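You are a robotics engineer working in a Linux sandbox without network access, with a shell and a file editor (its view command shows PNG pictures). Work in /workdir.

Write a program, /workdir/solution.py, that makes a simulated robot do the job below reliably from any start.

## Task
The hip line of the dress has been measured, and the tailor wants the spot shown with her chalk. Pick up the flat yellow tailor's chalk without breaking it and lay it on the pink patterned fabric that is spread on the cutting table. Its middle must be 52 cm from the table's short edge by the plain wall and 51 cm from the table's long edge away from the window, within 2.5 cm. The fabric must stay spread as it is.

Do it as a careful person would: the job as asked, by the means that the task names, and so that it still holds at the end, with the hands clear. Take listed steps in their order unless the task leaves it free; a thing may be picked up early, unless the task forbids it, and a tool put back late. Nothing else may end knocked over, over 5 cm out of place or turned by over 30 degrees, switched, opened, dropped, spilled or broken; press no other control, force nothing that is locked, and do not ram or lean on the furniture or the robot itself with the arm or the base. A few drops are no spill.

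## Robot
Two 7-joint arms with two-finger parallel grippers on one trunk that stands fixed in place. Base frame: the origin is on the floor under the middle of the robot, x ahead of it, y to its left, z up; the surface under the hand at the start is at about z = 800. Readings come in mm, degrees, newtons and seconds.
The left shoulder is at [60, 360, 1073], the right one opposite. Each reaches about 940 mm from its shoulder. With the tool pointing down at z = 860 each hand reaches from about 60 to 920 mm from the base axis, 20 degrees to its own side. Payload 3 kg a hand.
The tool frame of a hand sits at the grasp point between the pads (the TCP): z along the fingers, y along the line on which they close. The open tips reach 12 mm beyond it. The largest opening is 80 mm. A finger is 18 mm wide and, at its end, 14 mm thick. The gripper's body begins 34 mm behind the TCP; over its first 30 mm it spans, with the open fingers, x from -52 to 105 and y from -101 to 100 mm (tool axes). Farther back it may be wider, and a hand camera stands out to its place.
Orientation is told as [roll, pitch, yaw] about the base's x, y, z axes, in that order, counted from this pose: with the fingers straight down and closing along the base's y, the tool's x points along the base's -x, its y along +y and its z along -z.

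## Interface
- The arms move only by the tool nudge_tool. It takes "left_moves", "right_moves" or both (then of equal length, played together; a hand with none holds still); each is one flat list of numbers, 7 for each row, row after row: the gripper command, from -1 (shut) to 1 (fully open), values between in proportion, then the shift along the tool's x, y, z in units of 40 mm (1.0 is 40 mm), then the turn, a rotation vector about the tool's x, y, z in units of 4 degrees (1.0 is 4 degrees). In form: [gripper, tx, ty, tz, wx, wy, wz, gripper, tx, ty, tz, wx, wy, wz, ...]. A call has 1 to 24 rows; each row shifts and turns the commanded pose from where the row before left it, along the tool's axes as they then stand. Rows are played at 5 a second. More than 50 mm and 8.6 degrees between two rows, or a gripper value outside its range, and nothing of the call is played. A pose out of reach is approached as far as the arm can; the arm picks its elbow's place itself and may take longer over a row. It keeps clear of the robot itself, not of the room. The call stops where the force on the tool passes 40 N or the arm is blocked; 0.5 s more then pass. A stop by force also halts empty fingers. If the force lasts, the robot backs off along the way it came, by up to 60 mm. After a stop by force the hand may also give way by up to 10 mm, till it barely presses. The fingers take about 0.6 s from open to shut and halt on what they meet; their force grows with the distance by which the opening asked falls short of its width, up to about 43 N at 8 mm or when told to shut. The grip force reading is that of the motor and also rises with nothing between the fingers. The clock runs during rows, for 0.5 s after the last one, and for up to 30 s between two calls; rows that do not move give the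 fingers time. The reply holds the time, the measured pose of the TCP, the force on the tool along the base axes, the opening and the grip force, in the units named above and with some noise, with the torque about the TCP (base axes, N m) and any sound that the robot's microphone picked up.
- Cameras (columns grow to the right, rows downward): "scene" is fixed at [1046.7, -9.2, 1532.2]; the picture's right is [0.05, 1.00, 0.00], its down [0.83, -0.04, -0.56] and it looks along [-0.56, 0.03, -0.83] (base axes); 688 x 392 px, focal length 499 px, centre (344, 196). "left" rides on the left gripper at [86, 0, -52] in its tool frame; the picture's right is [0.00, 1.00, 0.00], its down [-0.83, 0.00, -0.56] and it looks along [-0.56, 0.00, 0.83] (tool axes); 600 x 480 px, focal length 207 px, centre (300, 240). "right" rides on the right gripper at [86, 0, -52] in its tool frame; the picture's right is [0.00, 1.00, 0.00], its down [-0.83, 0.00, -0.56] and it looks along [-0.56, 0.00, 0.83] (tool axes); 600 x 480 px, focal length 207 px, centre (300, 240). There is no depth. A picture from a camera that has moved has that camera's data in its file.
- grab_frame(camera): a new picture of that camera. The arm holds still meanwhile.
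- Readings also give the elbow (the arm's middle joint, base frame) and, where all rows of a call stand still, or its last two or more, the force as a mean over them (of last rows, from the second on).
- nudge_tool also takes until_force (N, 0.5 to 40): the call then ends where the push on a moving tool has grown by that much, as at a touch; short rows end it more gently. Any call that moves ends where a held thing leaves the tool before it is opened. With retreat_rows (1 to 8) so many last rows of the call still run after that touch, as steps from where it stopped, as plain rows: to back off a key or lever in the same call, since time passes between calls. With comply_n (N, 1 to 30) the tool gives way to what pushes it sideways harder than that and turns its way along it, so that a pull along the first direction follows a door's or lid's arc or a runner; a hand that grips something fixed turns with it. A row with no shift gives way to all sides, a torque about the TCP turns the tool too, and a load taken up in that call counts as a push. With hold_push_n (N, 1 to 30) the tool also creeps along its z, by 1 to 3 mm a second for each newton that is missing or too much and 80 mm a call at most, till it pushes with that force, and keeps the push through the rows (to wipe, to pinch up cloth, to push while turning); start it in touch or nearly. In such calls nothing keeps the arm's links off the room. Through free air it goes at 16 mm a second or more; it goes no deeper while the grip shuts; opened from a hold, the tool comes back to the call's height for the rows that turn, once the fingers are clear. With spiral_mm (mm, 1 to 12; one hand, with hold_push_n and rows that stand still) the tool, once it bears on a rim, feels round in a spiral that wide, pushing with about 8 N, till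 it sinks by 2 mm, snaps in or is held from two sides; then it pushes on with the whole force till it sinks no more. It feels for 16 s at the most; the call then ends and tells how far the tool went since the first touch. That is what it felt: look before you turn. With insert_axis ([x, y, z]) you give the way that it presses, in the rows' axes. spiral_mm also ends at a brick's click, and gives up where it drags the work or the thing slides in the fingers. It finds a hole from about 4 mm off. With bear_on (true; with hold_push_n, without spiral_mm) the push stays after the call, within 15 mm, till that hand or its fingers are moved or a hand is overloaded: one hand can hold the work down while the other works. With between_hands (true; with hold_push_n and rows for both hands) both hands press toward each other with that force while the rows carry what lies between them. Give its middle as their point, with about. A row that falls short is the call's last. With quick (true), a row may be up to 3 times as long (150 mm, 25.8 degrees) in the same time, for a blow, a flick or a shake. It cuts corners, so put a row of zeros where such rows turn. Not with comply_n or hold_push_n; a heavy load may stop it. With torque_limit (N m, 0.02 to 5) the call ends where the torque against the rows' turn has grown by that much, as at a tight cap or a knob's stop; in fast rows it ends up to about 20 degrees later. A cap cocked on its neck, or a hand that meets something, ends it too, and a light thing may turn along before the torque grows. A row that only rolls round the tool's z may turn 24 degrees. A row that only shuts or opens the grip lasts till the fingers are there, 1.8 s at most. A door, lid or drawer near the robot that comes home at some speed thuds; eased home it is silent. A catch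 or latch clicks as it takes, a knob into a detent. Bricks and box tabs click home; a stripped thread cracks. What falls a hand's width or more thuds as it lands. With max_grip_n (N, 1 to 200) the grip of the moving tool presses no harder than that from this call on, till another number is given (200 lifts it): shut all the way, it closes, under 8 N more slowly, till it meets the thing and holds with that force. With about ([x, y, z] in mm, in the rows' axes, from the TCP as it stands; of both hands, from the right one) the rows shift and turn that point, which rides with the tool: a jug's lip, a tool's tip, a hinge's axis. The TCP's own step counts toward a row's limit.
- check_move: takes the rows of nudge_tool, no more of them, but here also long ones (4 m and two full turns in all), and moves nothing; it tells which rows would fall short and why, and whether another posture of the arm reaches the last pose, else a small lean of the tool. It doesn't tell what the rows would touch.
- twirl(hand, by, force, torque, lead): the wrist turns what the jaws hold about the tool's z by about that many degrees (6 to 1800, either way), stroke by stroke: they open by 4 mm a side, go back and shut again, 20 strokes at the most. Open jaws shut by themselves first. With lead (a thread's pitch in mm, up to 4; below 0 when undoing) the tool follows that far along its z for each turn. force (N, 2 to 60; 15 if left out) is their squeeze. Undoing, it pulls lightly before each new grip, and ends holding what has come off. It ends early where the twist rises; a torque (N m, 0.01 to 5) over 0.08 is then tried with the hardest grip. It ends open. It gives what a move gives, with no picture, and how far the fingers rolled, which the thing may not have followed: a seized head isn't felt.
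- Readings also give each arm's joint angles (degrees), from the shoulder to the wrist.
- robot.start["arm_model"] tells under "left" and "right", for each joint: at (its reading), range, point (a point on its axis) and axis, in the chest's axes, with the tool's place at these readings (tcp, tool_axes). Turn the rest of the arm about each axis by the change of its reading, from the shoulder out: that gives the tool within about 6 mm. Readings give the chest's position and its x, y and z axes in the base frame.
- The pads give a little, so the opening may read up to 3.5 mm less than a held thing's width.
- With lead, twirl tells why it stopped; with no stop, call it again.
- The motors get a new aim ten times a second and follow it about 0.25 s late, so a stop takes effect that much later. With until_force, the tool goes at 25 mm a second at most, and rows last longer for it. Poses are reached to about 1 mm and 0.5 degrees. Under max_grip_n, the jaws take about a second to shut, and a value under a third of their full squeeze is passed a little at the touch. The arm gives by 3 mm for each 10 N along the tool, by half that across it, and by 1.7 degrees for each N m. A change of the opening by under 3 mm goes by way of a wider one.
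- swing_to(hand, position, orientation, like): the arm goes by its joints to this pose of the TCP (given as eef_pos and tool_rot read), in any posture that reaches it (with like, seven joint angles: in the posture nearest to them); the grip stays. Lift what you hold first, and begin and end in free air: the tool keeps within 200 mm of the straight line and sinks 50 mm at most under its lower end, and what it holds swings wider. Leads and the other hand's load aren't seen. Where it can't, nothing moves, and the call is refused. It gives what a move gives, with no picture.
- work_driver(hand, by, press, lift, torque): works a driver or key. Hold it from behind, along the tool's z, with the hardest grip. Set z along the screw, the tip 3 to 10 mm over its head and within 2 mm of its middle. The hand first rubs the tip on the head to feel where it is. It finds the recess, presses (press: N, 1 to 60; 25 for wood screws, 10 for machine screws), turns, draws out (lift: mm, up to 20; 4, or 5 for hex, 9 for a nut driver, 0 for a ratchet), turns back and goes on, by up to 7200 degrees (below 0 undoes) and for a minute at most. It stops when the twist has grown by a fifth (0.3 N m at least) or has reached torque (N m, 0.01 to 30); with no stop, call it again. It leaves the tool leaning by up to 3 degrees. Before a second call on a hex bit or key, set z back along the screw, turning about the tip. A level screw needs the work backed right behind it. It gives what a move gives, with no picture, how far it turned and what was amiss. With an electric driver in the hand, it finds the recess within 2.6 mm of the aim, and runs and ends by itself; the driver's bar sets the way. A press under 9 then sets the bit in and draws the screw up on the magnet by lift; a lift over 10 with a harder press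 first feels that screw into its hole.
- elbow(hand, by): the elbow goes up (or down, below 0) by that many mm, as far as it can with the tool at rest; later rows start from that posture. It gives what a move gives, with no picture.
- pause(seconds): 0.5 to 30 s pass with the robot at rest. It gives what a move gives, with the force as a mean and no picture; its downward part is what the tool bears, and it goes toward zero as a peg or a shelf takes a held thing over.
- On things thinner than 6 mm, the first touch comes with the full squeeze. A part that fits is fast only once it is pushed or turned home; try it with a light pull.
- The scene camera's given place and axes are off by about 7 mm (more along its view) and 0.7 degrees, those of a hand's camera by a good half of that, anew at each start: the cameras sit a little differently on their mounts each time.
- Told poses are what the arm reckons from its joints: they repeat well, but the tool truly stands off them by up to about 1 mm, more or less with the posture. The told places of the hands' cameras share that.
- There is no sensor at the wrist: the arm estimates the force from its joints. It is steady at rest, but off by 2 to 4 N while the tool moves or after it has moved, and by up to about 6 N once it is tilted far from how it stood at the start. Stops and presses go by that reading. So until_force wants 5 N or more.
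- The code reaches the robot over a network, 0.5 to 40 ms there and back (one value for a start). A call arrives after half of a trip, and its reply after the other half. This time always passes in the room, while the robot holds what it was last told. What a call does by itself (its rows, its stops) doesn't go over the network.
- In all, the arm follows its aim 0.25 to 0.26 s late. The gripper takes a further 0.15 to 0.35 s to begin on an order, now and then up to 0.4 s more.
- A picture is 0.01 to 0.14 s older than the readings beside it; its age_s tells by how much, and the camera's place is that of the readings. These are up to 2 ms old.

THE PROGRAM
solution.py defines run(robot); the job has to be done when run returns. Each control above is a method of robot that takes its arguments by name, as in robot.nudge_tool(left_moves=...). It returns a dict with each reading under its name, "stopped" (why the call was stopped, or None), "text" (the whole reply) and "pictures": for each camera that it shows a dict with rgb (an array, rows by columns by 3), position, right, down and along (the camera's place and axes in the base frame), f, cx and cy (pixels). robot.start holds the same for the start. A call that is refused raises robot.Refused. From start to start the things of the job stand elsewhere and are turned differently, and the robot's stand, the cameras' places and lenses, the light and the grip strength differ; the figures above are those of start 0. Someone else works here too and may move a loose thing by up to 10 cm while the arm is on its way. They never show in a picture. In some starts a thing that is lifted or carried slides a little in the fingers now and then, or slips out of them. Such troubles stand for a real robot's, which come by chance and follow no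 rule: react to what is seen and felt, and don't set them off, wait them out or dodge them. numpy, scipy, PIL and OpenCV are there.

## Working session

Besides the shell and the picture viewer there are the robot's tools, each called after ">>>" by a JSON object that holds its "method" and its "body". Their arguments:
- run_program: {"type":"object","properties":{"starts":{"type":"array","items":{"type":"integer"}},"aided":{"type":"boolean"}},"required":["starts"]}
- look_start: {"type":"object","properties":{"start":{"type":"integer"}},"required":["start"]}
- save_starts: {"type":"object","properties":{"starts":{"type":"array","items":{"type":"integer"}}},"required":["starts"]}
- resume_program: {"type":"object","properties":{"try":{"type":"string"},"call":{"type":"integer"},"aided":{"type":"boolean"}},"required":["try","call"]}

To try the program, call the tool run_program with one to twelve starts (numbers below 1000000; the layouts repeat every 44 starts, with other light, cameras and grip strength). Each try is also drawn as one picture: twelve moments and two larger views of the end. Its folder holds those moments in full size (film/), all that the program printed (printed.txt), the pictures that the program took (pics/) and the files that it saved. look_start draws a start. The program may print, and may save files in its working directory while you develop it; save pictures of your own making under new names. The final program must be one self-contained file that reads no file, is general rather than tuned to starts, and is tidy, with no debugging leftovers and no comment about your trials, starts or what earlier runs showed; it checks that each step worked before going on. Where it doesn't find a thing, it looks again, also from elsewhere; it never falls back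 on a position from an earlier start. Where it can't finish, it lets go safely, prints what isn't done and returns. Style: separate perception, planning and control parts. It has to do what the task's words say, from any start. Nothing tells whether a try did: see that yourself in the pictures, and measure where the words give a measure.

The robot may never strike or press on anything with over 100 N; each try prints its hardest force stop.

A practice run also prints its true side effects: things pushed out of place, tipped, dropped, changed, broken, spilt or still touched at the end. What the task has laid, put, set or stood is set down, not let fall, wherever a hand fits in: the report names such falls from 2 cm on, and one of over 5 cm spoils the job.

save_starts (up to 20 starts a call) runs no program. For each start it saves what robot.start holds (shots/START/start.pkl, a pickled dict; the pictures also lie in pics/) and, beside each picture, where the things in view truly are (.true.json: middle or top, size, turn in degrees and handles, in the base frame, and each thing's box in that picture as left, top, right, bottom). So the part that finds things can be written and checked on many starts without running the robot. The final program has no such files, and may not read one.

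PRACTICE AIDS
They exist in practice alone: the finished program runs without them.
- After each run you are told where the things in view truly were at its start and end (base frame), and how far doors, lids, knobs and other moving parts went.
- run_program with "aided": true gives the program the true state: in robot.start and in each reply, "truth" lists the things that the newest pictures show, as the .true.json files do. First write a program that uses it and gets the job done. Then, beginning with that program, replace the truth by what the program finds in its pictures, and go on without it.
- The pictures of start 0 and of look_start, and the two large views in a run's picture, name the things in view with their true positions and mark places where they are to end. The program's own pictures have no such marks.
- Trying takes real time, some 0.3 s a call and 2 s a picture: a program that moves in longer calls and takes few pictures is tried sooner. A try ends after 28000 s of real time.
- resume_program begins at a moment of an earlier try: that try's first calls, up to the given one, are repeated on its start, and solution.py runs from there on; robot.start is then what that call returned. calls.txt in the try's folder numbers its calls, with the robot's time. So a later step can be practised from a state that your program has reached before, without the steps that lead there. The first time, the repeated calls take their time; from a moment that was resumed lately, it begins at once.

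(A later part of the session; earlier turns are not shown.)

>>> {"method": "run_program", "body": {"starts": [2,3,4,5,8,16], "aided": true}}

```text
start 2: the program ran to its end; ended at 18 s after 26 calls; force stops 0; side effects: none; picture: runs/006_start2/film.png
truly, at the start (base frame, mm): yellow tailor chalk middle [894.0, -139.0, 805.0], turned -6.0 degrees; cutting table top [835.0, 168.0, 800.0], turned -90.0 degrees; green tape measure middle [556.0, -310.0, 802.0], its own corners [[517.0, -247.0, 800.0], [571.0, -219.0, 800.0], [553.0, -223.0, 800.0], [499.0, -254.0, 800.0]], 97% lying open; pattern weight middle [680.0, -380.0, 821.0], turned -90.0 degrees; pattern weight middle [700.0, -465.0, 820.0], turned -90.0 degrees; pattern weight middle [810.0, -450.0, 820.0], turned -90.0 degrees; pink wax print fabric middle [909.0, 40.0, 801.0], its own corners [[1187.0, -516.0, 800.0], [1187.0, 597.0, 800.0], [1185.0, 597.0, 801.0], [1185.0, -516.0, 801.0]], 50% lying open
truly, at the end (base frame, mm): yellow tailor chalk middle [894.0, -139.0, 805.0], turned -6.0 degrees; cutting table top [835.0, 168.0, 800.0], turned -90.0 degrees; pink wax print fabric middle [909.0, 40.0, 801.0], its own corners [[1187.0, -516.0, 800.0], [1187.0, 597.0, 800.0], [1185.0, 597.0, 801.0], [1185.0, -516.0, 801.0]], 50% lying open; pattern weight middle [680.0, -380.0, 821.0], turned -90.0 degrees; pattern weight middle [810.0, -450.0, 820.0], turned -90.0 degrees; green tape measure middle [556.0, -310.0, 802.0], its own corners [[517.0, -247.0, 800.0], [571.0, -219.0, 800.0], [553.0, -223.0, 800.0], [499.0, -254.0, 800.0]], 97% lying open; pattern weight middle [700.0, -465.0, 820.0], turned -90.0 degrees
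The spot is at x = 739, y = -2 mm.
Looking again: a move was refused: row 1 steps farther than a row can; nothing moved
Looking again: a move was refused: row 1 steps farther than a row can; nothing moved
Looking again: a move was refused: row 1 steps farther than a row can; nothing moved
Looking again: a move was refused: row 1 steps farther than a row can; nothing moved
Looking again: a move was refused: row 1 steps farther than a row can; nothing moved
Looking again: a move was refused: row 1 steps farther than a row can; nothing moved
Looking again: a move was refused: row 1 steps farther than a row can; nothing moved
Looking again: a move was refused: row 1 steps farther than a row can; nothing moved
Looking again: a move was refused: row 1 steps farther than a row can; nothing moved
Looking again: a move was refused: row 1 steps farther than a row can; nothing moved
Looking again: a move was refused: row 1 steps farther than a row can; nothing moved
Looking again: a move was refused: row 1 steps farther than a row can; nothing moved
Looking again: a move was refused: row 1 steps farther than a row can; nothing moved
Not done: the chalk has not been laid on its spot (the chalk is not on its spot after repeated attempts).

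start 3: the program ran to its end; ended at 19 s after 26 calls; force stops 0; side effects: none; picture: runs/006_start3/film.png
truly, at the start (base frame, mm): yellow tailor chalk middle [680.0, -253.0, 805.0], turned -153.0 degrees; cutting table top [835.0, 218.0, 800.0], turned -90.0 degrees; green tape measure middle [556.0, -260.0, 802.0], its own corners [[517.0, -197.0, 800.0], [571.0, -169.0, 800.0], [553.0, -173.0, 800.0], [499.0, -204.0, 800.0]], 97% lying open; pattern weight middle [680.0, -330.0, 821.0], turned -90.0 degrees; pattern weight middle [700.0, -415.0, 820.0], turned -90.0 degrees; pattern weight middle [810.0, -400.0, 820.0], turned -90.0 degrees; pink wax print fabric middle [909.0, 90.0, 801.0], its own corners [[1187.0, -466.0, 800.0], [1187.0, 647.0, 800.0], [1185.0, 647.0, 801.0], [1185.0, -466.0, 801.0]], 50% lying open
truly, at the end (base frame, mm): yellow tailor chalk middle [680.0, -253.0, 805.0], turned -153.0 degrees; cutting table top [835.0, 218.0, 800.0], turned -90.0 degrees; green tape measure middle [556.0, -260.0, 802.0], its own corners [[517.0, -197.0, 800.0], [571.0, -169.0, 800.0], [553.0, -173.0, 800.0], [499.0, -204.0, 800.0]], 97% lying open; pattern weight middle [680.0, -330.0, 821.0], turned -90.0 degrees; pattern weight middle [700.0, -415.0, 820.0], turned -90.0 degrees; pattern weight middle [810.0, -400.0, 820.0], turned -90.0 degrees
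The spot is at x = 740, y = 49 mm.
Looking again: a move was refused: row 1 steps farther than a row can; nothing moved
Looking again: a move was refused: row 1 steps farther than a row can; nothing moved
Looking again: a move was refused: row 1 steps farther than a row can; nothing moved
Looking again: a move was refused: row 1 steps farther than a row can; nothing moved
Looking again: a move was refused: row 1 steps farther than a row can; nothing moved
Looking again: a move was refused: row 1 steps farther than a row can; nothing moved
Looking again: a move was refused: row 1 steps farther than a row can; nothing moved
Looking again: a move was refused: row 1 steps farther than a row can; nothing moved
Looking again: a move was refused: row 1 steps farther than a row can; nothing moved
Looking again: a move was refused: row 1 steps farther than a row can; nothing moved
Looking again: a move was refused: row 1 steps farther than a row can; nothing moved
Looking again: a move was refused: row 1 steps farther than a row can; nothing moved
Looking again: a move was refused: row 1 steps farther than a row can; nothing moved
Not done: the chalk has not been laid on its spot (the chalk is not on its spot after repeated attempts).

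start 4: the program ran to its end; ended at 18 s after 26 calls; force stops 0; side effects: none; picture: runs/006_start4/film.png
truly, at the start (base frame, mm): yellow tailor chalk middle [804.0, -42.0, 805.0], turned -29.0 degrees; cutting table top [835.0, 218.0, 800.0], turned -90.0 degrees; green tape measure middle [556.0, -260.0, 802.0], its own corners [[517.0, -197.0, 800.0], [571.0, -169.0, 800.0], [553.0, -173.0, 800.0], [499.0, -204.0, 800.0]], 97% lying open; pattern weight middle [680.0, -330.0, 821.0], turned -90.0 degrees; pattern weight middle [700.0, -415.0, 820.0], turned -90.0 degrees; pattern weight middle [810.0, -400.0, 820.0], turned -90.0 degrees
truly, at the end (base frame, mm): yellow tailor chalk middle [804.0, -42.0, 805.0], turned -29.0 degrees; cutting table top [835.0, 218.0, 800.0], turned -90.0 degrees; pink wax print fabric middle [909.0, 90.0, 801.0], its own corners [[1187.0, -466.0, 800.0], [1187.0, 647.0, 800.0], [1185.0, 647.0, 801.0], [1185.0, -466.0, 801.0]], 50% lying open; green tape measure middle [556.0, -260.0, 802.0], its own corners [[517.0, -197.0, 800.0], [571.0, -169.0, 800.0], [553.0, -173.0, 800.0], [499.0, -204.0, 800.0]], 97% lying open; pattern weight middle [680.0, -330.0, 821.0], turned -90.0 degrees; pattern weight middle [810.0, -400.0, 820.0], turned -90.0 degrees; pattern weight middle [700.0, -415.0, 820.0], turned -90.0 degrees
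The spot is at x = 737, y = 49 mm.
Looking again: a move was refused: row 1 steps farther than a row can; nothing moved
Looking again: a move was refused: row 1 steps farther than a row can; nothing moved
Looking again: a move was refused: row 1 steps farther than a row can; nothing moved
Looking again: a move was refused: row 1 steps farther than a row can; nothing moved
Looking again: a move was refused: row 1 steps farther than a row can; nothing moved
Looking again: a move was refused: row 1 steps farther than a row can; nothing moved
Looking again: a move was refused: row 1 steps farther than a row can; nothing moved
Looking again: a move was refused: row 1 steps farther than a row can; nothing moved
Looking again: a move was refused: row 1 steps farther than a row can; nothing moved
Looking again: a move was refused: row 1 steps farther than a row can; nothing moved
Looking again: a move was refused: row 1 steps farther than a row can; nothing moved
Looking again: a move was refused: row 1 steps farther than a row can; nothing moved
Looking again: a move was refused: row 1 steps farther than a row can; nothing moved
Not done: the chalk has not been laid on its spot (the chalk is not on its spot after repeated attempts).

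start 5: the program ran to its end; ended at 18 s after 26 calls; force stops 0; side effects: none; picture: runs/006_start5/film.png
truly, at the start (base frame, mm): yellow tailor chalk middle [792.0, -164.0, 805.0], turned -169.0 degrees; cutting table top [785.0, 218.0, 800.0], turned -90.0 degrees; pattern weight middle [630.0, -330.0, 821.0], turned -90.0 degrees; green tape measure middle [506.0, -260.0, 802.0], its own corners [[467.0, -197.0, 800.0], [521.0, -169.0, 800.0], [503.0, -173.0, 800.0], [449.0, -204.0, 800.0]], 97% lying open; pattern weight middle [650.0, -415.0, 820.0], turned -90.0 degrees; pattern weight middle [760.0, -400.0, 820.0], turned -90.0 degrees; pink wax print fabric middle [859.0, 90.0, 801.0], its own corners [[1137.0, -466.0, 800.0], [1137.0, 647.0, 800.0], [1135.0, 647.0, 801.0], [1135.0, -466.0, 801.0]], 50% lying open
truly, at the end (base frame, mm): yellow tailor chalk middle [792.0, -164.0, 805.0], turned -169.0 degrees; cutting table top [785.0, 218.0, 800.0], turned -90.0 degrees; pattern weight middle [630.0, -330.0, 821.0], turned -90.0 degrees; pattern weight middle [760.0, -400.0, 820.0], turned -90.0 degrees; green tape measure middle [506.0, -260.0, 802.0], its own corners [[467.0, -197.0, 800.0], [521.0, -169.0, 800.0], [503.0, -173.0, 800.0], [449.0, -204.0, 800.0]], 97% lying open; pattern weight middle [650.0, -415.0, 820.0], turned -90.0 degrees; pink wax print fabric middle [859.0, 90.0, 801.0], its own corners [[1137.0, -466.0, 800.0], [1137.0, 647.0, 800.0], [1135.0, 647.0, 801.0], [1135.0, -466.0, 801.0]], 50% lying open
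The spot is at x = 690, y = 48 mm.
Looking again: a move was refused: row 1 steps farther than a row can; nothing moved
Looking again: a move was refused: row 1 steps farther than a row can; nothing moved
Looking again: a move was refused: row 1 steps farther than a row can; nothing moved
Looking again: a move was refused: row 1 steps farther than a row can; nothing moved
Looking again: a move was refused: row 1 steps farther than a row can; nothing moved
Looking again: a move was refused: row 1 steps farther than a row can; nothing moved
Looking again: a move was refused: row 1 steps farther than a row can; nothing moved
Looking again: a move was refused: row 1 steps farther than a row can; nothing moved
Looking again: a move was refused: row 1 steps farther than a row can; nothing moved
Looking again: a move was refused: row 1 steps farther than a row can; nothing moved
Looking again: a move was refused: row 1 steps farther than a row can; nothing moved
Looking again: a move was refused: row 1 steps farther than a row can; nothing moved
Looking again: a move was refused: row 1 steps farther than a row can; nothing moved
Not done: the chalk has not been laid on its spot (the chalk is not on its spot after repeated attempts).

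start 8: the program ran to its end; ended at 19 s after 27 calls; force stops 0; side effects: none; picture: runs/006_start8/film.png
truly, at the start (base frame, mm): yellow tailor chalk middle [886.0, -323.0, 805.0], turned 82.0 degrees; cutting table top [885.0, 218.0, 800.0], turned -90.0 degrees; green tape measure middle [606.0, -260.0, 802.0], its own corners [[567.0, -197.0, 800.0], [621.0, -168.0, 800.0], [603.0, -173.0, 800.0], [549.0, -203.0, 800.0]], 97% lying open; pattern weight middle [730.0, -330.0, 821.0], turned -90.0 degrees; pattern weight middle [750.0, -415.0, 820.0], turned -90.0 degrees; pattern weight middle [860.0, -400.0, 820.0], turned -90.0 degrees; pink wax print fabric middle [959.0, 90.0, 801.0], its own corners [[1237.0, -466.0, 800.0], [1237.0, 647.0, 800.0], [1235.0, 647.0, 801.0], [1235.0, -466.0, 801.0]], 50% lying open
truly, at the end (base frame, mm): yellow tailor chalk middle [886.0, -323.0, 805.0], turned 82.0 degrees; cutting table top [885.0, 218.0, 800.0], turned -90.0 degrees; pattern weight middle [730.0, -330.0, 821.0], turned -90.0 degrees; pattern weight middle [750.0, -415.0, 820.0], turned -90.0 degrees; pattern weight middle [860.0, -400.0, 820.0], turned -90.0 degrees; green tape measure middle [606.0, -260.0, 802.0], its own corners [[567.0, -197.0, 800.0], [621.0, -168.0, 800.0], [603.0, -173.0, 800.0], [549.0, -203.0, 800.0]], 97% lying open
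The spot is at x = 788, y = 48 mm.
Looking again: a move was refused: row 1 steps farther than a row can; nothing moved
Looking again: a move was refused: row 1 steps farther than a row can; nothing moved
Looking again: a move was refused: row 1 steps farther than a row can; nothing moved
Looking again: a move was refused: row 1 steps farther than a row can; nothing moved
Looking again: a move was refused: row 1 steps farther than a row can; nothing moved
Looking again: a move was refused: row 1 steps farther than a row can; nothing moved
Looking again: a move was refused: row 1 steps farther than a row can; nothing moved
Looking again: a move was refused: row 1 steps farther than a row can; nothing moved
Looking again: a move was refused: row 1 steps farther than a row can; nothing moved
Looking again: a move was refused: row 1 steps farther than a row can; nothing moved
Looking again: a move was refused: row 1 steps farther than a row can; nothing moved
Looking again: a move was refused: row 1 steps farther than a row can; nothing moved
Looking again: a move was refused: row 1 steps farther than a row can; nothing moved
Not done: the chalk has not been laid on its spot (the chalk is not on its spot after repeated attempts).

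start 16: the program ran to its end; ended at 17 s after 26 calls; force stops 0; side effects: none; picture: runs/006_start16/film.png
truly, at the start (base frame, mm): yellow tailor chalk middle [784.0, -119.0, 805.0], turned -35.0 degrees; cutting table top [935.0, 218.0, 800.0], turned -90.0 degrees; green tape measure middle [656.0, -260.0, 802.0], its own corners [[617.0, -197.0, 800.0], [671.0, -169.0, 800.0], [653.0, -173.0, 800.0], [599.0, -204.0, 800.0]], 97% lying open; pattern weight middle [780.0, -330.0, 821.0], turned -90.0 degrees; pattern weight middle [800.0, -415.0, 820.0], turned -90.0 degrees
truly, at the end (base frame, mm): yellow tailor chalk middle [784.0, -119.0, 805.0], turned -35.0 degrees; cutting table top [935.0, 218.0, 800.0], turned -90.0 degrees; green tape measure middle [656.0, -260.0, 802.0], its own corners [[617.0, -197.0, 800.0], [671.0, -169.0, 800.0], [653.0, -173.0, 800.0], [599.0, -204.0, 800.0]], 97% lying open; pattern weight middle [780.0, -330.0, 821.0], turned -90.0 degrees; pattern weight middle [800.0, -415.0, 820.0], turned -90.0 degrees; pattern weight middle [910.0, -400.0, 820.0], turned -90.0 degrees; pink wax print fabric middle [1009.0, 90.0, 801.0], its own corners [[1287.0, -466.0, 800.0], [1287.0, 647.0, 800.0], [1285.0, 647.0, 801.0], [1285.0, -466.0, 801.0]], 50% lying open
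The spot is at x = 840, y = 48 mm.
Looking again: a move was refused: row 1 steps farther than a row can; nothing moved
Looking again: a move was refused: row 1 steps farther than a row can; nothing moved
Looking again: a move was refused: row 1 steps farther than a row can; nothing moved
Looking again: a move was refused: row 1 steps farther than a row can; nothing moved
Looking again: a move was refused: row 1 steps farther than a row can; nothing moved
Looking again: a move was refused: row 1 steps farther than a row can; nothing moved
Looking again: a move was refused: row 1 steps farther than a row can; nothing moved
Looking again: a move was refused: row 1 steps farther than a row can; nothing moved
Looking again: a move was refused: row 1 steps farther than a row can; nothing moved
Looking again: a move was refused: row 1 steps farther than a row can; nothing moved
Looking again: a move was refused: row 1 steps farther than a row can; nothing moved
Looking again: a move was refused: row 1 steps farther than a row can; nothing moved
Looking again: a move was refused: row 1 steps farther than a row can; nothing moved
Not done: the chalk has not been laid on its spot (the chalk is not on its spot after repeated attempts).
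```

```bash
cd /workdir && cat build.sh && cat src/a_head.py src/b_perc.py
```

```text
cat src/a_head.py src/b_perc.py src/c_plan.py src/d_ctl.py > perc.py
cat perc.py "$@" > solution.py
"""Lay the tailor's chalk on the fabric at a spot measured from two edges of the table.

Lengths are in mm, angles in degrees, forces in newtons; places are in the base frame.
"""
from contextlib import suppress
from dataclasses import dataclass
from itertools import product

import cv2
import numpy as np
from scipy import ndimage
from scipy.optimize import least_squares
from scipy.spatial.transform import Rotation

# The job
FROM_SHORT_EDGE = 520.0
FROM_LONG_EDGE = 510.0
TOLERANCE = 25.0
CLOSE_ENOUGH = 12.0         # leaves the rest of the tolerance to the measuring error

# The things
TABLE_Z = 800.0
FABRIC_Z = TABLE_Z + 2.0
CHALK_Z = TABLE_Z + 5.0     # height of the chalk's thin rim
CHALK_WIDTH = 53.0          # from a corner to the opposite side
CHALK_RADIUS = 27.1         # mean radius of its outline, a rounded triangle
CHALK_LOBE = 2.55           # how far the corners stand out from that radius
WEIGHT_RADIUS = 28.0
WEIGHT_STEPS = ((29.0, 19.0), (13.0, 41.0))     # (radius, height) of its base and its knob
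TAPE_HEIGHT = 20.0

# The hand, in its tool frame
FULL_OPENING = 80.0
TIP_LENGTH = 12.0
FINGER_HALF_WIDTH = 9.0
PAD_TIP_EDGE = (5.3, 5.0, 12.0)     # points on a pad's silhouette in the hand camera;
PAD_INNERMOST = (-6.0, -1.0, 8.0)   # y counts outward from the gripping face

# Handling
READY_OPENING = 66.0
HOLD_OPENING = 46.0         # fingers that miss the rim stop here and cannot ride over the chalk
GRIP_FORCE = 7.5
TOUCH_FORCE = 4.0
GUARD_FORCE = 7.0
LEANS = (0.0, 5.0, 10.0, 13.0, 16.0, 20.0, 24.0, 28.0, 32.0, 36.0, 40.0)
LIFTS = (32.0, 48.0)        # the higher one clears the pattern weights
HOVER_Z = TABLE_Z + 80.0
LOOK_Z = TABLE_Z + 125.0
SURVEY_Z = TABLE_Z + 170.0
PARK_Z = TABLE_Z + 240.0
ATTEMPTS = 12

UP = np.array([0.0, 0.0, 1.0])
FINGERS_DOWN = np.diag([-1.0, 1.0, -1.0])


class Setback(Exception):
    """A step did not work; the job can be taken up again from a fresh look."""


class Unfinished(Exception):
    """The job cannot be finished."""


def direction(angle):
    return np.array([np.cos(np.radians(angle)), np.sin(np.radians(angle))])


def bearing(vector):
    return float(np.degrees(np.arctan2(vector[1], vector[0])))


def wrap(angle, period=360.0):
    return (angle + period / 2) % period - period / 2


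def at_height(xy, z):
    return np.array([xy[0], xy[1], z], float)


def finger_corners(opening, side):
    """Corners of one finger (side is +1 or -1) in the tool frame: tip first, then root."""
    sections = ((FINGER_HALF_WIDTH, (0.0, 14.0), TIP_LENGTH), (11.0, (6.0, 28.0), -34.0))
    return np.array([(sign * x, side * (opening / 2 + y), z)
                     for x, ys, z in sections for sign in (-1, 1) for y in ys])


# --------------------------------------------------------------------------- perception

@dataclass
class Grid:
    """A raster on a level plane: rows run along x, columns along y."""
    origin: np.ndarray
    shape: tuple
    step: float

    @classmethod
    def spanning(cls, low, high, step):
        low, high = np.asarray(low, float), np.asarray(high, float)
        return cls(low, tuple(np.round((high - low) / step).astype(int) + 1), step)

    def places(self):
        return self.place_of(np.moveaxis(np.indices(self.shape), 0, -1))

    def place_of(self, cells):
        return self.origin + self.step * np.asarray(cells, float)

    def disc(self, radius):
        size = 2 * int(round(radius / self.step)) + 1
        return cv2.getStructuringElement(cv2.MORPH_ELLIPSE, (size, size))


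@dataclass
class Mount:
    """How a camera truly sits, against its told place, in its own axes."""
    shift: tuple = (0.0, 0.0, 0.0)
    roll: float = 0.0


class View:
    """A white-balanced picture with its camera."""

    def __init__(self, picture, white, mount):
        axes = np.array([picture["right"], picture["down"], picture["along"]], float).T
        self.position = np.asarray(picture["position"], float) + axes @ mount.shift
        self.axes = axes @ Rotation.from_euler("z", mount.roll, degrees=True).as_matrix()
        self.focal = picture["f"]
        self.centre = np.array([picture["cx"], picture["cy"]]) - 0.5
        self.rgb = np.asarray(picture["rgb"])
        self.white = white
        self.clear = np.ones(self.rgb.shape[:2], np.uint8)

    def project(self, points):
        local = (points - self.position) @ self.axes
        return self.centre + self.focal * local[..., :2] / np.maximum(local[..., 2:], 1.0)

    def hide_hand(self, tcp, axes, opening):
        """Mark the pixels that show the camera's own gripper."""
        for side in (-1, 1):
            corners = self.project(tcp + finger_corners(opening, side) @ axes.T)
            cv2.fillConvexPoly(self.clear, cv2.convexHull(np.round(corners).astype(np.int32)), 0)
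        self.clear[int(self.project(tcp + axes @ (18.0, 0.0, -34.0))[1]):] = 0
        self.clear = cv2.erode(self.clear, np.ones((7, 7), np.uint8))

    def from_above(self, grid, z):
        """The plane at height z as seen from straight above, and which cells are seen."""
        points = np.dstack([grid.places(), np.full(grid.shape, z)])
        pixels = np.clip(self.project(points), -9, 9999).astype(np.float32)
        rgb = cv2.remap((self.rgb / (255.0 * self.white)).astype(np.float32), pixels, None,
                        cv2.INTER_LINEAR, borderMode=cv2.BORDER_REPLICATE)
        return rgb, cv2.remap(self.clear, pixels, None, cv2.INTER_NEAREST) > 0


def white_of(pictures):
    """A camera's colour cast, from the pale surfaces (table, robot) in its pictures."""
    pixels = np.concatenate([np.asarray(p["rgb"])[::3, ::3].reshape(-1, 3) for p in pictures])
    pixels = pixels[pixels.max(axis=1) < 250].astype(float) + 1.0
    pale = pixels[pixels.min(axis=1) >= np.percentile(pixels.min(axis=1), 70)]
    return np.median(pale / pale.mean(axis=1, keepdims=True), axis=0)


def hue_saturation_value(rgb):
    return cv2.split(cv2.cvtColor(rgb, cv2.COLOR_RGB2HSV))


def pad_extremes(brightness, near, side):
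    """(innermost column, top row) of the black finger pad close to the pixel `near`."""
    zoom, reach = 4, 55
    corner = np.round(near).astype(int) - reach
    patch = brightness[corner[1]:corner[1] + 2 * reach, corner[0]:corner[0] + 2 * reach]
    patch = cv2.resize(patch, None, fx=zoom, fy=zoom, interpolation=cv2.INTER_LINEAR)
    smooth = cv2.blur(patch, (15 * zoom, 15 * zoom))
    darkest = np.unravel_index(np.argmin(smooth), smooth.shape)
    dark = (patch < (smooth[darkest] + np.percentile(patch, 60)) / 2).astype(np.uint8)
    dark = cv2.morphologyEx(dark, cv2.MORPH_OPEN, np.ones((4 * zoom + 1,) * 2, np.uint8))
    labels, _ = ndimage.label(dark)
    rows, columns = np.nonzero(labels == labels[darkest])
    inner = columns.min() if side > 0 else columns.max() + 1
    return corner + np.array([inner, rows.min()]) / zoom - 0.5


def find_mount(pictures, tcp, axes, opening):
    """A hand camera's mount from where its own pads show, or None if that is implausible.

    The pictures have one opening and different backgrounds, so that only the pads are
    dark in all of them. The tool's pose is that of the last picture.
    """
    brightness = np.max([np.mean(p["rgb"], axis=2) for p in pictures], axis=0).astype(np.float32)

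    def expected(values, side):
        view = View(pictures[-1], np.ones(3), Mount(values[:3], values[3]))
        points = (np.array([PAD_INNERMOST, PAD_TIP_EDGE]) + (0, opening / 2, 0)) * (1, side, 1)
        return np.diag(view.project(tcp + points @ axes.T))

    seen = {side: pad_extremes(brightness, expected(np.zeros(4), side) + (15 * side, 15), side)
            for side in (-1, 1)}
    fit = least_squares(lambda v: np.concatenate([expected(v, s) - seen[s] for s in seen]),
                        np.zeros(4)).x
    if np.linalg.norm(fit[:3]) > 22.0 or abs(fit[3]) > 2.0:
        return None
    return Mount(tuple(fit[:3]), fit[3])


@dataclass
class Chalk:
    middle: np.ndarray
    corner: float       # bearing of one of its three corners
    size: float         # against the chalk's known size
    misfit: float       # how far the outline typically lies off the chalk's shape


def fit_outline(points):
    """The rounded triangle that fits the points of an outline best."""
    def misses(values):
        rays = points - values[:2]
        angles = np.arctan2(rays[:, 1], rays[:, 0]) - values[2]
        radii = CHALK_RADIUS + CHALK_LOBE * np.cos(3 * angles)
        return np.linalg.norm(rays, axis=1) - values[3] * radii

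    middle = (points.min(axis=0) + points.max(axis=0)) / 2
    fit = min((least_squares(misses, [*middle, angle, 1.0], loss="cauchy", f_scale=0.8,
                             x_scale=(1.0, 1.0, 0.2, 0.04))
               for angle in (0.0, 0.7, 1.4)), key=lambda f: f.cost)
    return Chalk(fit.x[:2], float(np.degrees(fit.x[2])), fit.x[3],
                 float(np.percentile(np.abs(fit.fun), 75)))


def yellow_outlines(view, grid, z):
    """Outlines of the yellow patches that are about as large as the chalk."""
    rgb, seen = view.from_above(grid, z)
    hue, saturation, value = hue_saturation_value(cv2.GaussianBlur(rgb, (0, 0), 0.7))
    yellow = seen & (hue > 29) & (hue < 62) & (value > 0.1) & (saturation > 0.56 - 0.16 * value)
    yellow = cv2.morphologyEx(ndimage.binary_fill_holes(yellow).astype(np.uint8),
                              cv2.MORPH_OPEN, grid.disc(6.0))
    in_the_open = cv2.erode(seen.astype(np.uint8), np.ones((5, 5), np.uint8), borderValue=0)
    for contour in cv2.findContours(yellow, cv2.RETR_EXTERNAL, cv2.CHAIN_APPROX_NONE)[0]:
        cells = contour[:, 0, ::-1]
        true_edge = in_the_open[cells[:, 0], cells[:, 1]] > 0
        share = cv2.contourArea(contour) * grid.step ** 2 / (np.pi * CHALK_RADIUS ** 2)
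        if 0.45 < share < 1.8 and true_edge.mean() > 0.55:
            yield grid.place_of(cells[true_edge])


def find_chalk(view, z=CHALK_Z):
    """The chalk, taken to lie level at height z, or None if the view does not show it."""
    def best_in(grid):
        fits = [fit_outline(points) for points in yellow_outlines(view, grid, z)]
        fits = [f for f in fits if 0.72 < f.size < 1.3 and f.misfit < 3.5]
        return min(fits, key=lambda f: f.misfit + 10 * abs(f.size - 1), default=None)

    rough = best_in(Grid.spanning((200, -650), (1150, 600), 2.0))
    return rough and best_in(Grid.spanning(rough.middle - 55, rough.middle + 55, 0.5))


@dataclass
class Edge:
    """A straight edge of the table: a point on it, and its normal toward the table's middle."""
    point: np.ndarray
    inward: np.ndarray

    def distance(self, xy):
        return (xy - self.point) @ self.inward


def edge_points(view, grid, axis):
    """Places where, going along the axis, something darker gives way to the white table top."""
    rgb, seen = view.from_above(grid, TABLE_Z)
    rgb = ndimage.uniform_filter1d(rgb, 5, axis=1 - axis)
    hue, saturation, _ = hue_saturation_value(rgb)
    brightness = rgb.mean(axis=2)

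    def ahead(image, length):
        return np.roll(image, -int(round(length / grid.step)), axis=axis)

    rise = ndimage.gaussian_filter1d(np.log(brightness + 0.1), 1.5, axis=axis, order=1) / grid.step
    tape = (hue > 90) & (hue < 170) & (saturation > 0.4) & (brightness > 0.1)
    usable = ndimage.minimum_filter(seen & ~tape, int(16 / grid.step), mode="constant")
    white = (saturation < 0.2) & (brightness > 0.25)
    peak = rise == ndimage.maximum_filter1d(rise, int(30 / grid.step), axis=axis)
    sharp = rise - np.maximum(np.maximum(ahead(rise, 7), ahead(rise, -7)), 0) > 0.012
    found = peak & sharp & usable & ahead(white, 6) & ahead(white, 15) & ahead(white, 30)
    return grid.place_of(np.argwhere(found))


def find_edge(views, grid, axis):
    """The table's edge that faces against the given base axis, or None."""
    points = np.concatenate([edge_points(view, grid, axis) for view in views])
    if len(points) == 0:
        return None
    best_votes, edge = 0, None
    for turn in np.arange(-20.0, 20.1, 0.5):
        inward = direction(90.0 * axis + turn)
        offsets = np.sort(points @ inward)
        votes = np.searchsorted(offsets, offsets + 3.0) - np.searchsorted(offsets, offsets - 3.0)
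        if votes.max() > best_votes:
            best_votes, edge = votes.max(), Edge(offsets[votes.argmax()] * inward, inward)
    if best_votes * grid.step < 200.0:
        return None
    for _ in range(2):
        near = points[np.abs(edge.distance(points)) < 6.0]
        normal = np.linalg.eigh(np.cov(near.T))[1][:, 0]
        edge = Edge(near.mean(axis=0), normal * np.sign(normal[axis]))
    return edge


@dataclass
class Table:
    long_edge: Edge     # at the robot, away from the window
    short_edge: Edge    # on the robot's right, by the plain wall


def find_table(views):
    """Both edges, or None. They are square, and the longer one tells their direction best."""
    long_edge = find_edge(views, Grid.spanning((60, -550), (600, 400), 1.0), axis=0)
    short_edge = find_edge(views, Grid.spanning((100, -750), (800, -250), 1.0), axis=1)
    if not long_edge or not short_edge or abs(long_edge.inward @ short_edge.inward) > 0.05:
        return None
    return Table(long_edge, Edge(short_edge.point, direction(bearing(long_edge.inward) + 90.0)))


def find_obstacles(view, table, around):
    """Pattern weights and tape measure near a place, as upright cylinders (x, y, radius, top)."""
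    grid = Grid.spanning(around - 260, around + 260, 1.5)
    rgb, seen = view.from_above(grid, TABLE_Z + 12.0)
    seen &= table.short_edge.distance(grid.places()) > 8.0
    hue, saturation, value = hue_saturation_value(cv2.GaussianBlur(rgb, (0, 0), 0.7))
    warm_grey = (hue > 17) & (hue < 75) & (saturation > 0.08) & (saturation < 0.55)
    metal = ndimage.binary_fill_holes(seen & warm_grey & (value > 0.06)) & (saturation < 0.55)
    metal &= warm_grey | (saturation < 0.2)
    disc = grid.disc(WEIGHT_RADIUS).astype(np.float32)
    metal_share, seen_share = (cv2.filter2D(m.astype(np.float32), -1, disc / disc.sum(),
                                            borderType=cv2.BORDER_CONSTANT) for m in (metal, seen))
    score = metal_share + 0.55 * (1.0 - seen_share)
    obstacles = []
    while score.max() > 0.72:
        cell = np.unravel_index(np.argmax(score), score.shape)
        obstacles += [(*grid.place_of(cell), r, TABLE_Z + h) for r, h in WEIGHT_STEPS]
        cv2.circle(score, (int(cell[1]), int(cell[0])), int(1.5 * WEIGHT_RADIUS / grid.step), 0, -1)
    tape = seen & (hue > 90) & (hue < 170) & (saturation > 0.4) & (value > 0.1)
    for cell in 6 * np.argwhere(ndimage.binary_erosion(tape)[::6, ::6]):
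        obstacles.append((*grid.place_of(cell), 6.0, TABLE_Z + TAPE_HEIGHT))
    return np.array(obstacles).reshape(-1, 4)
```

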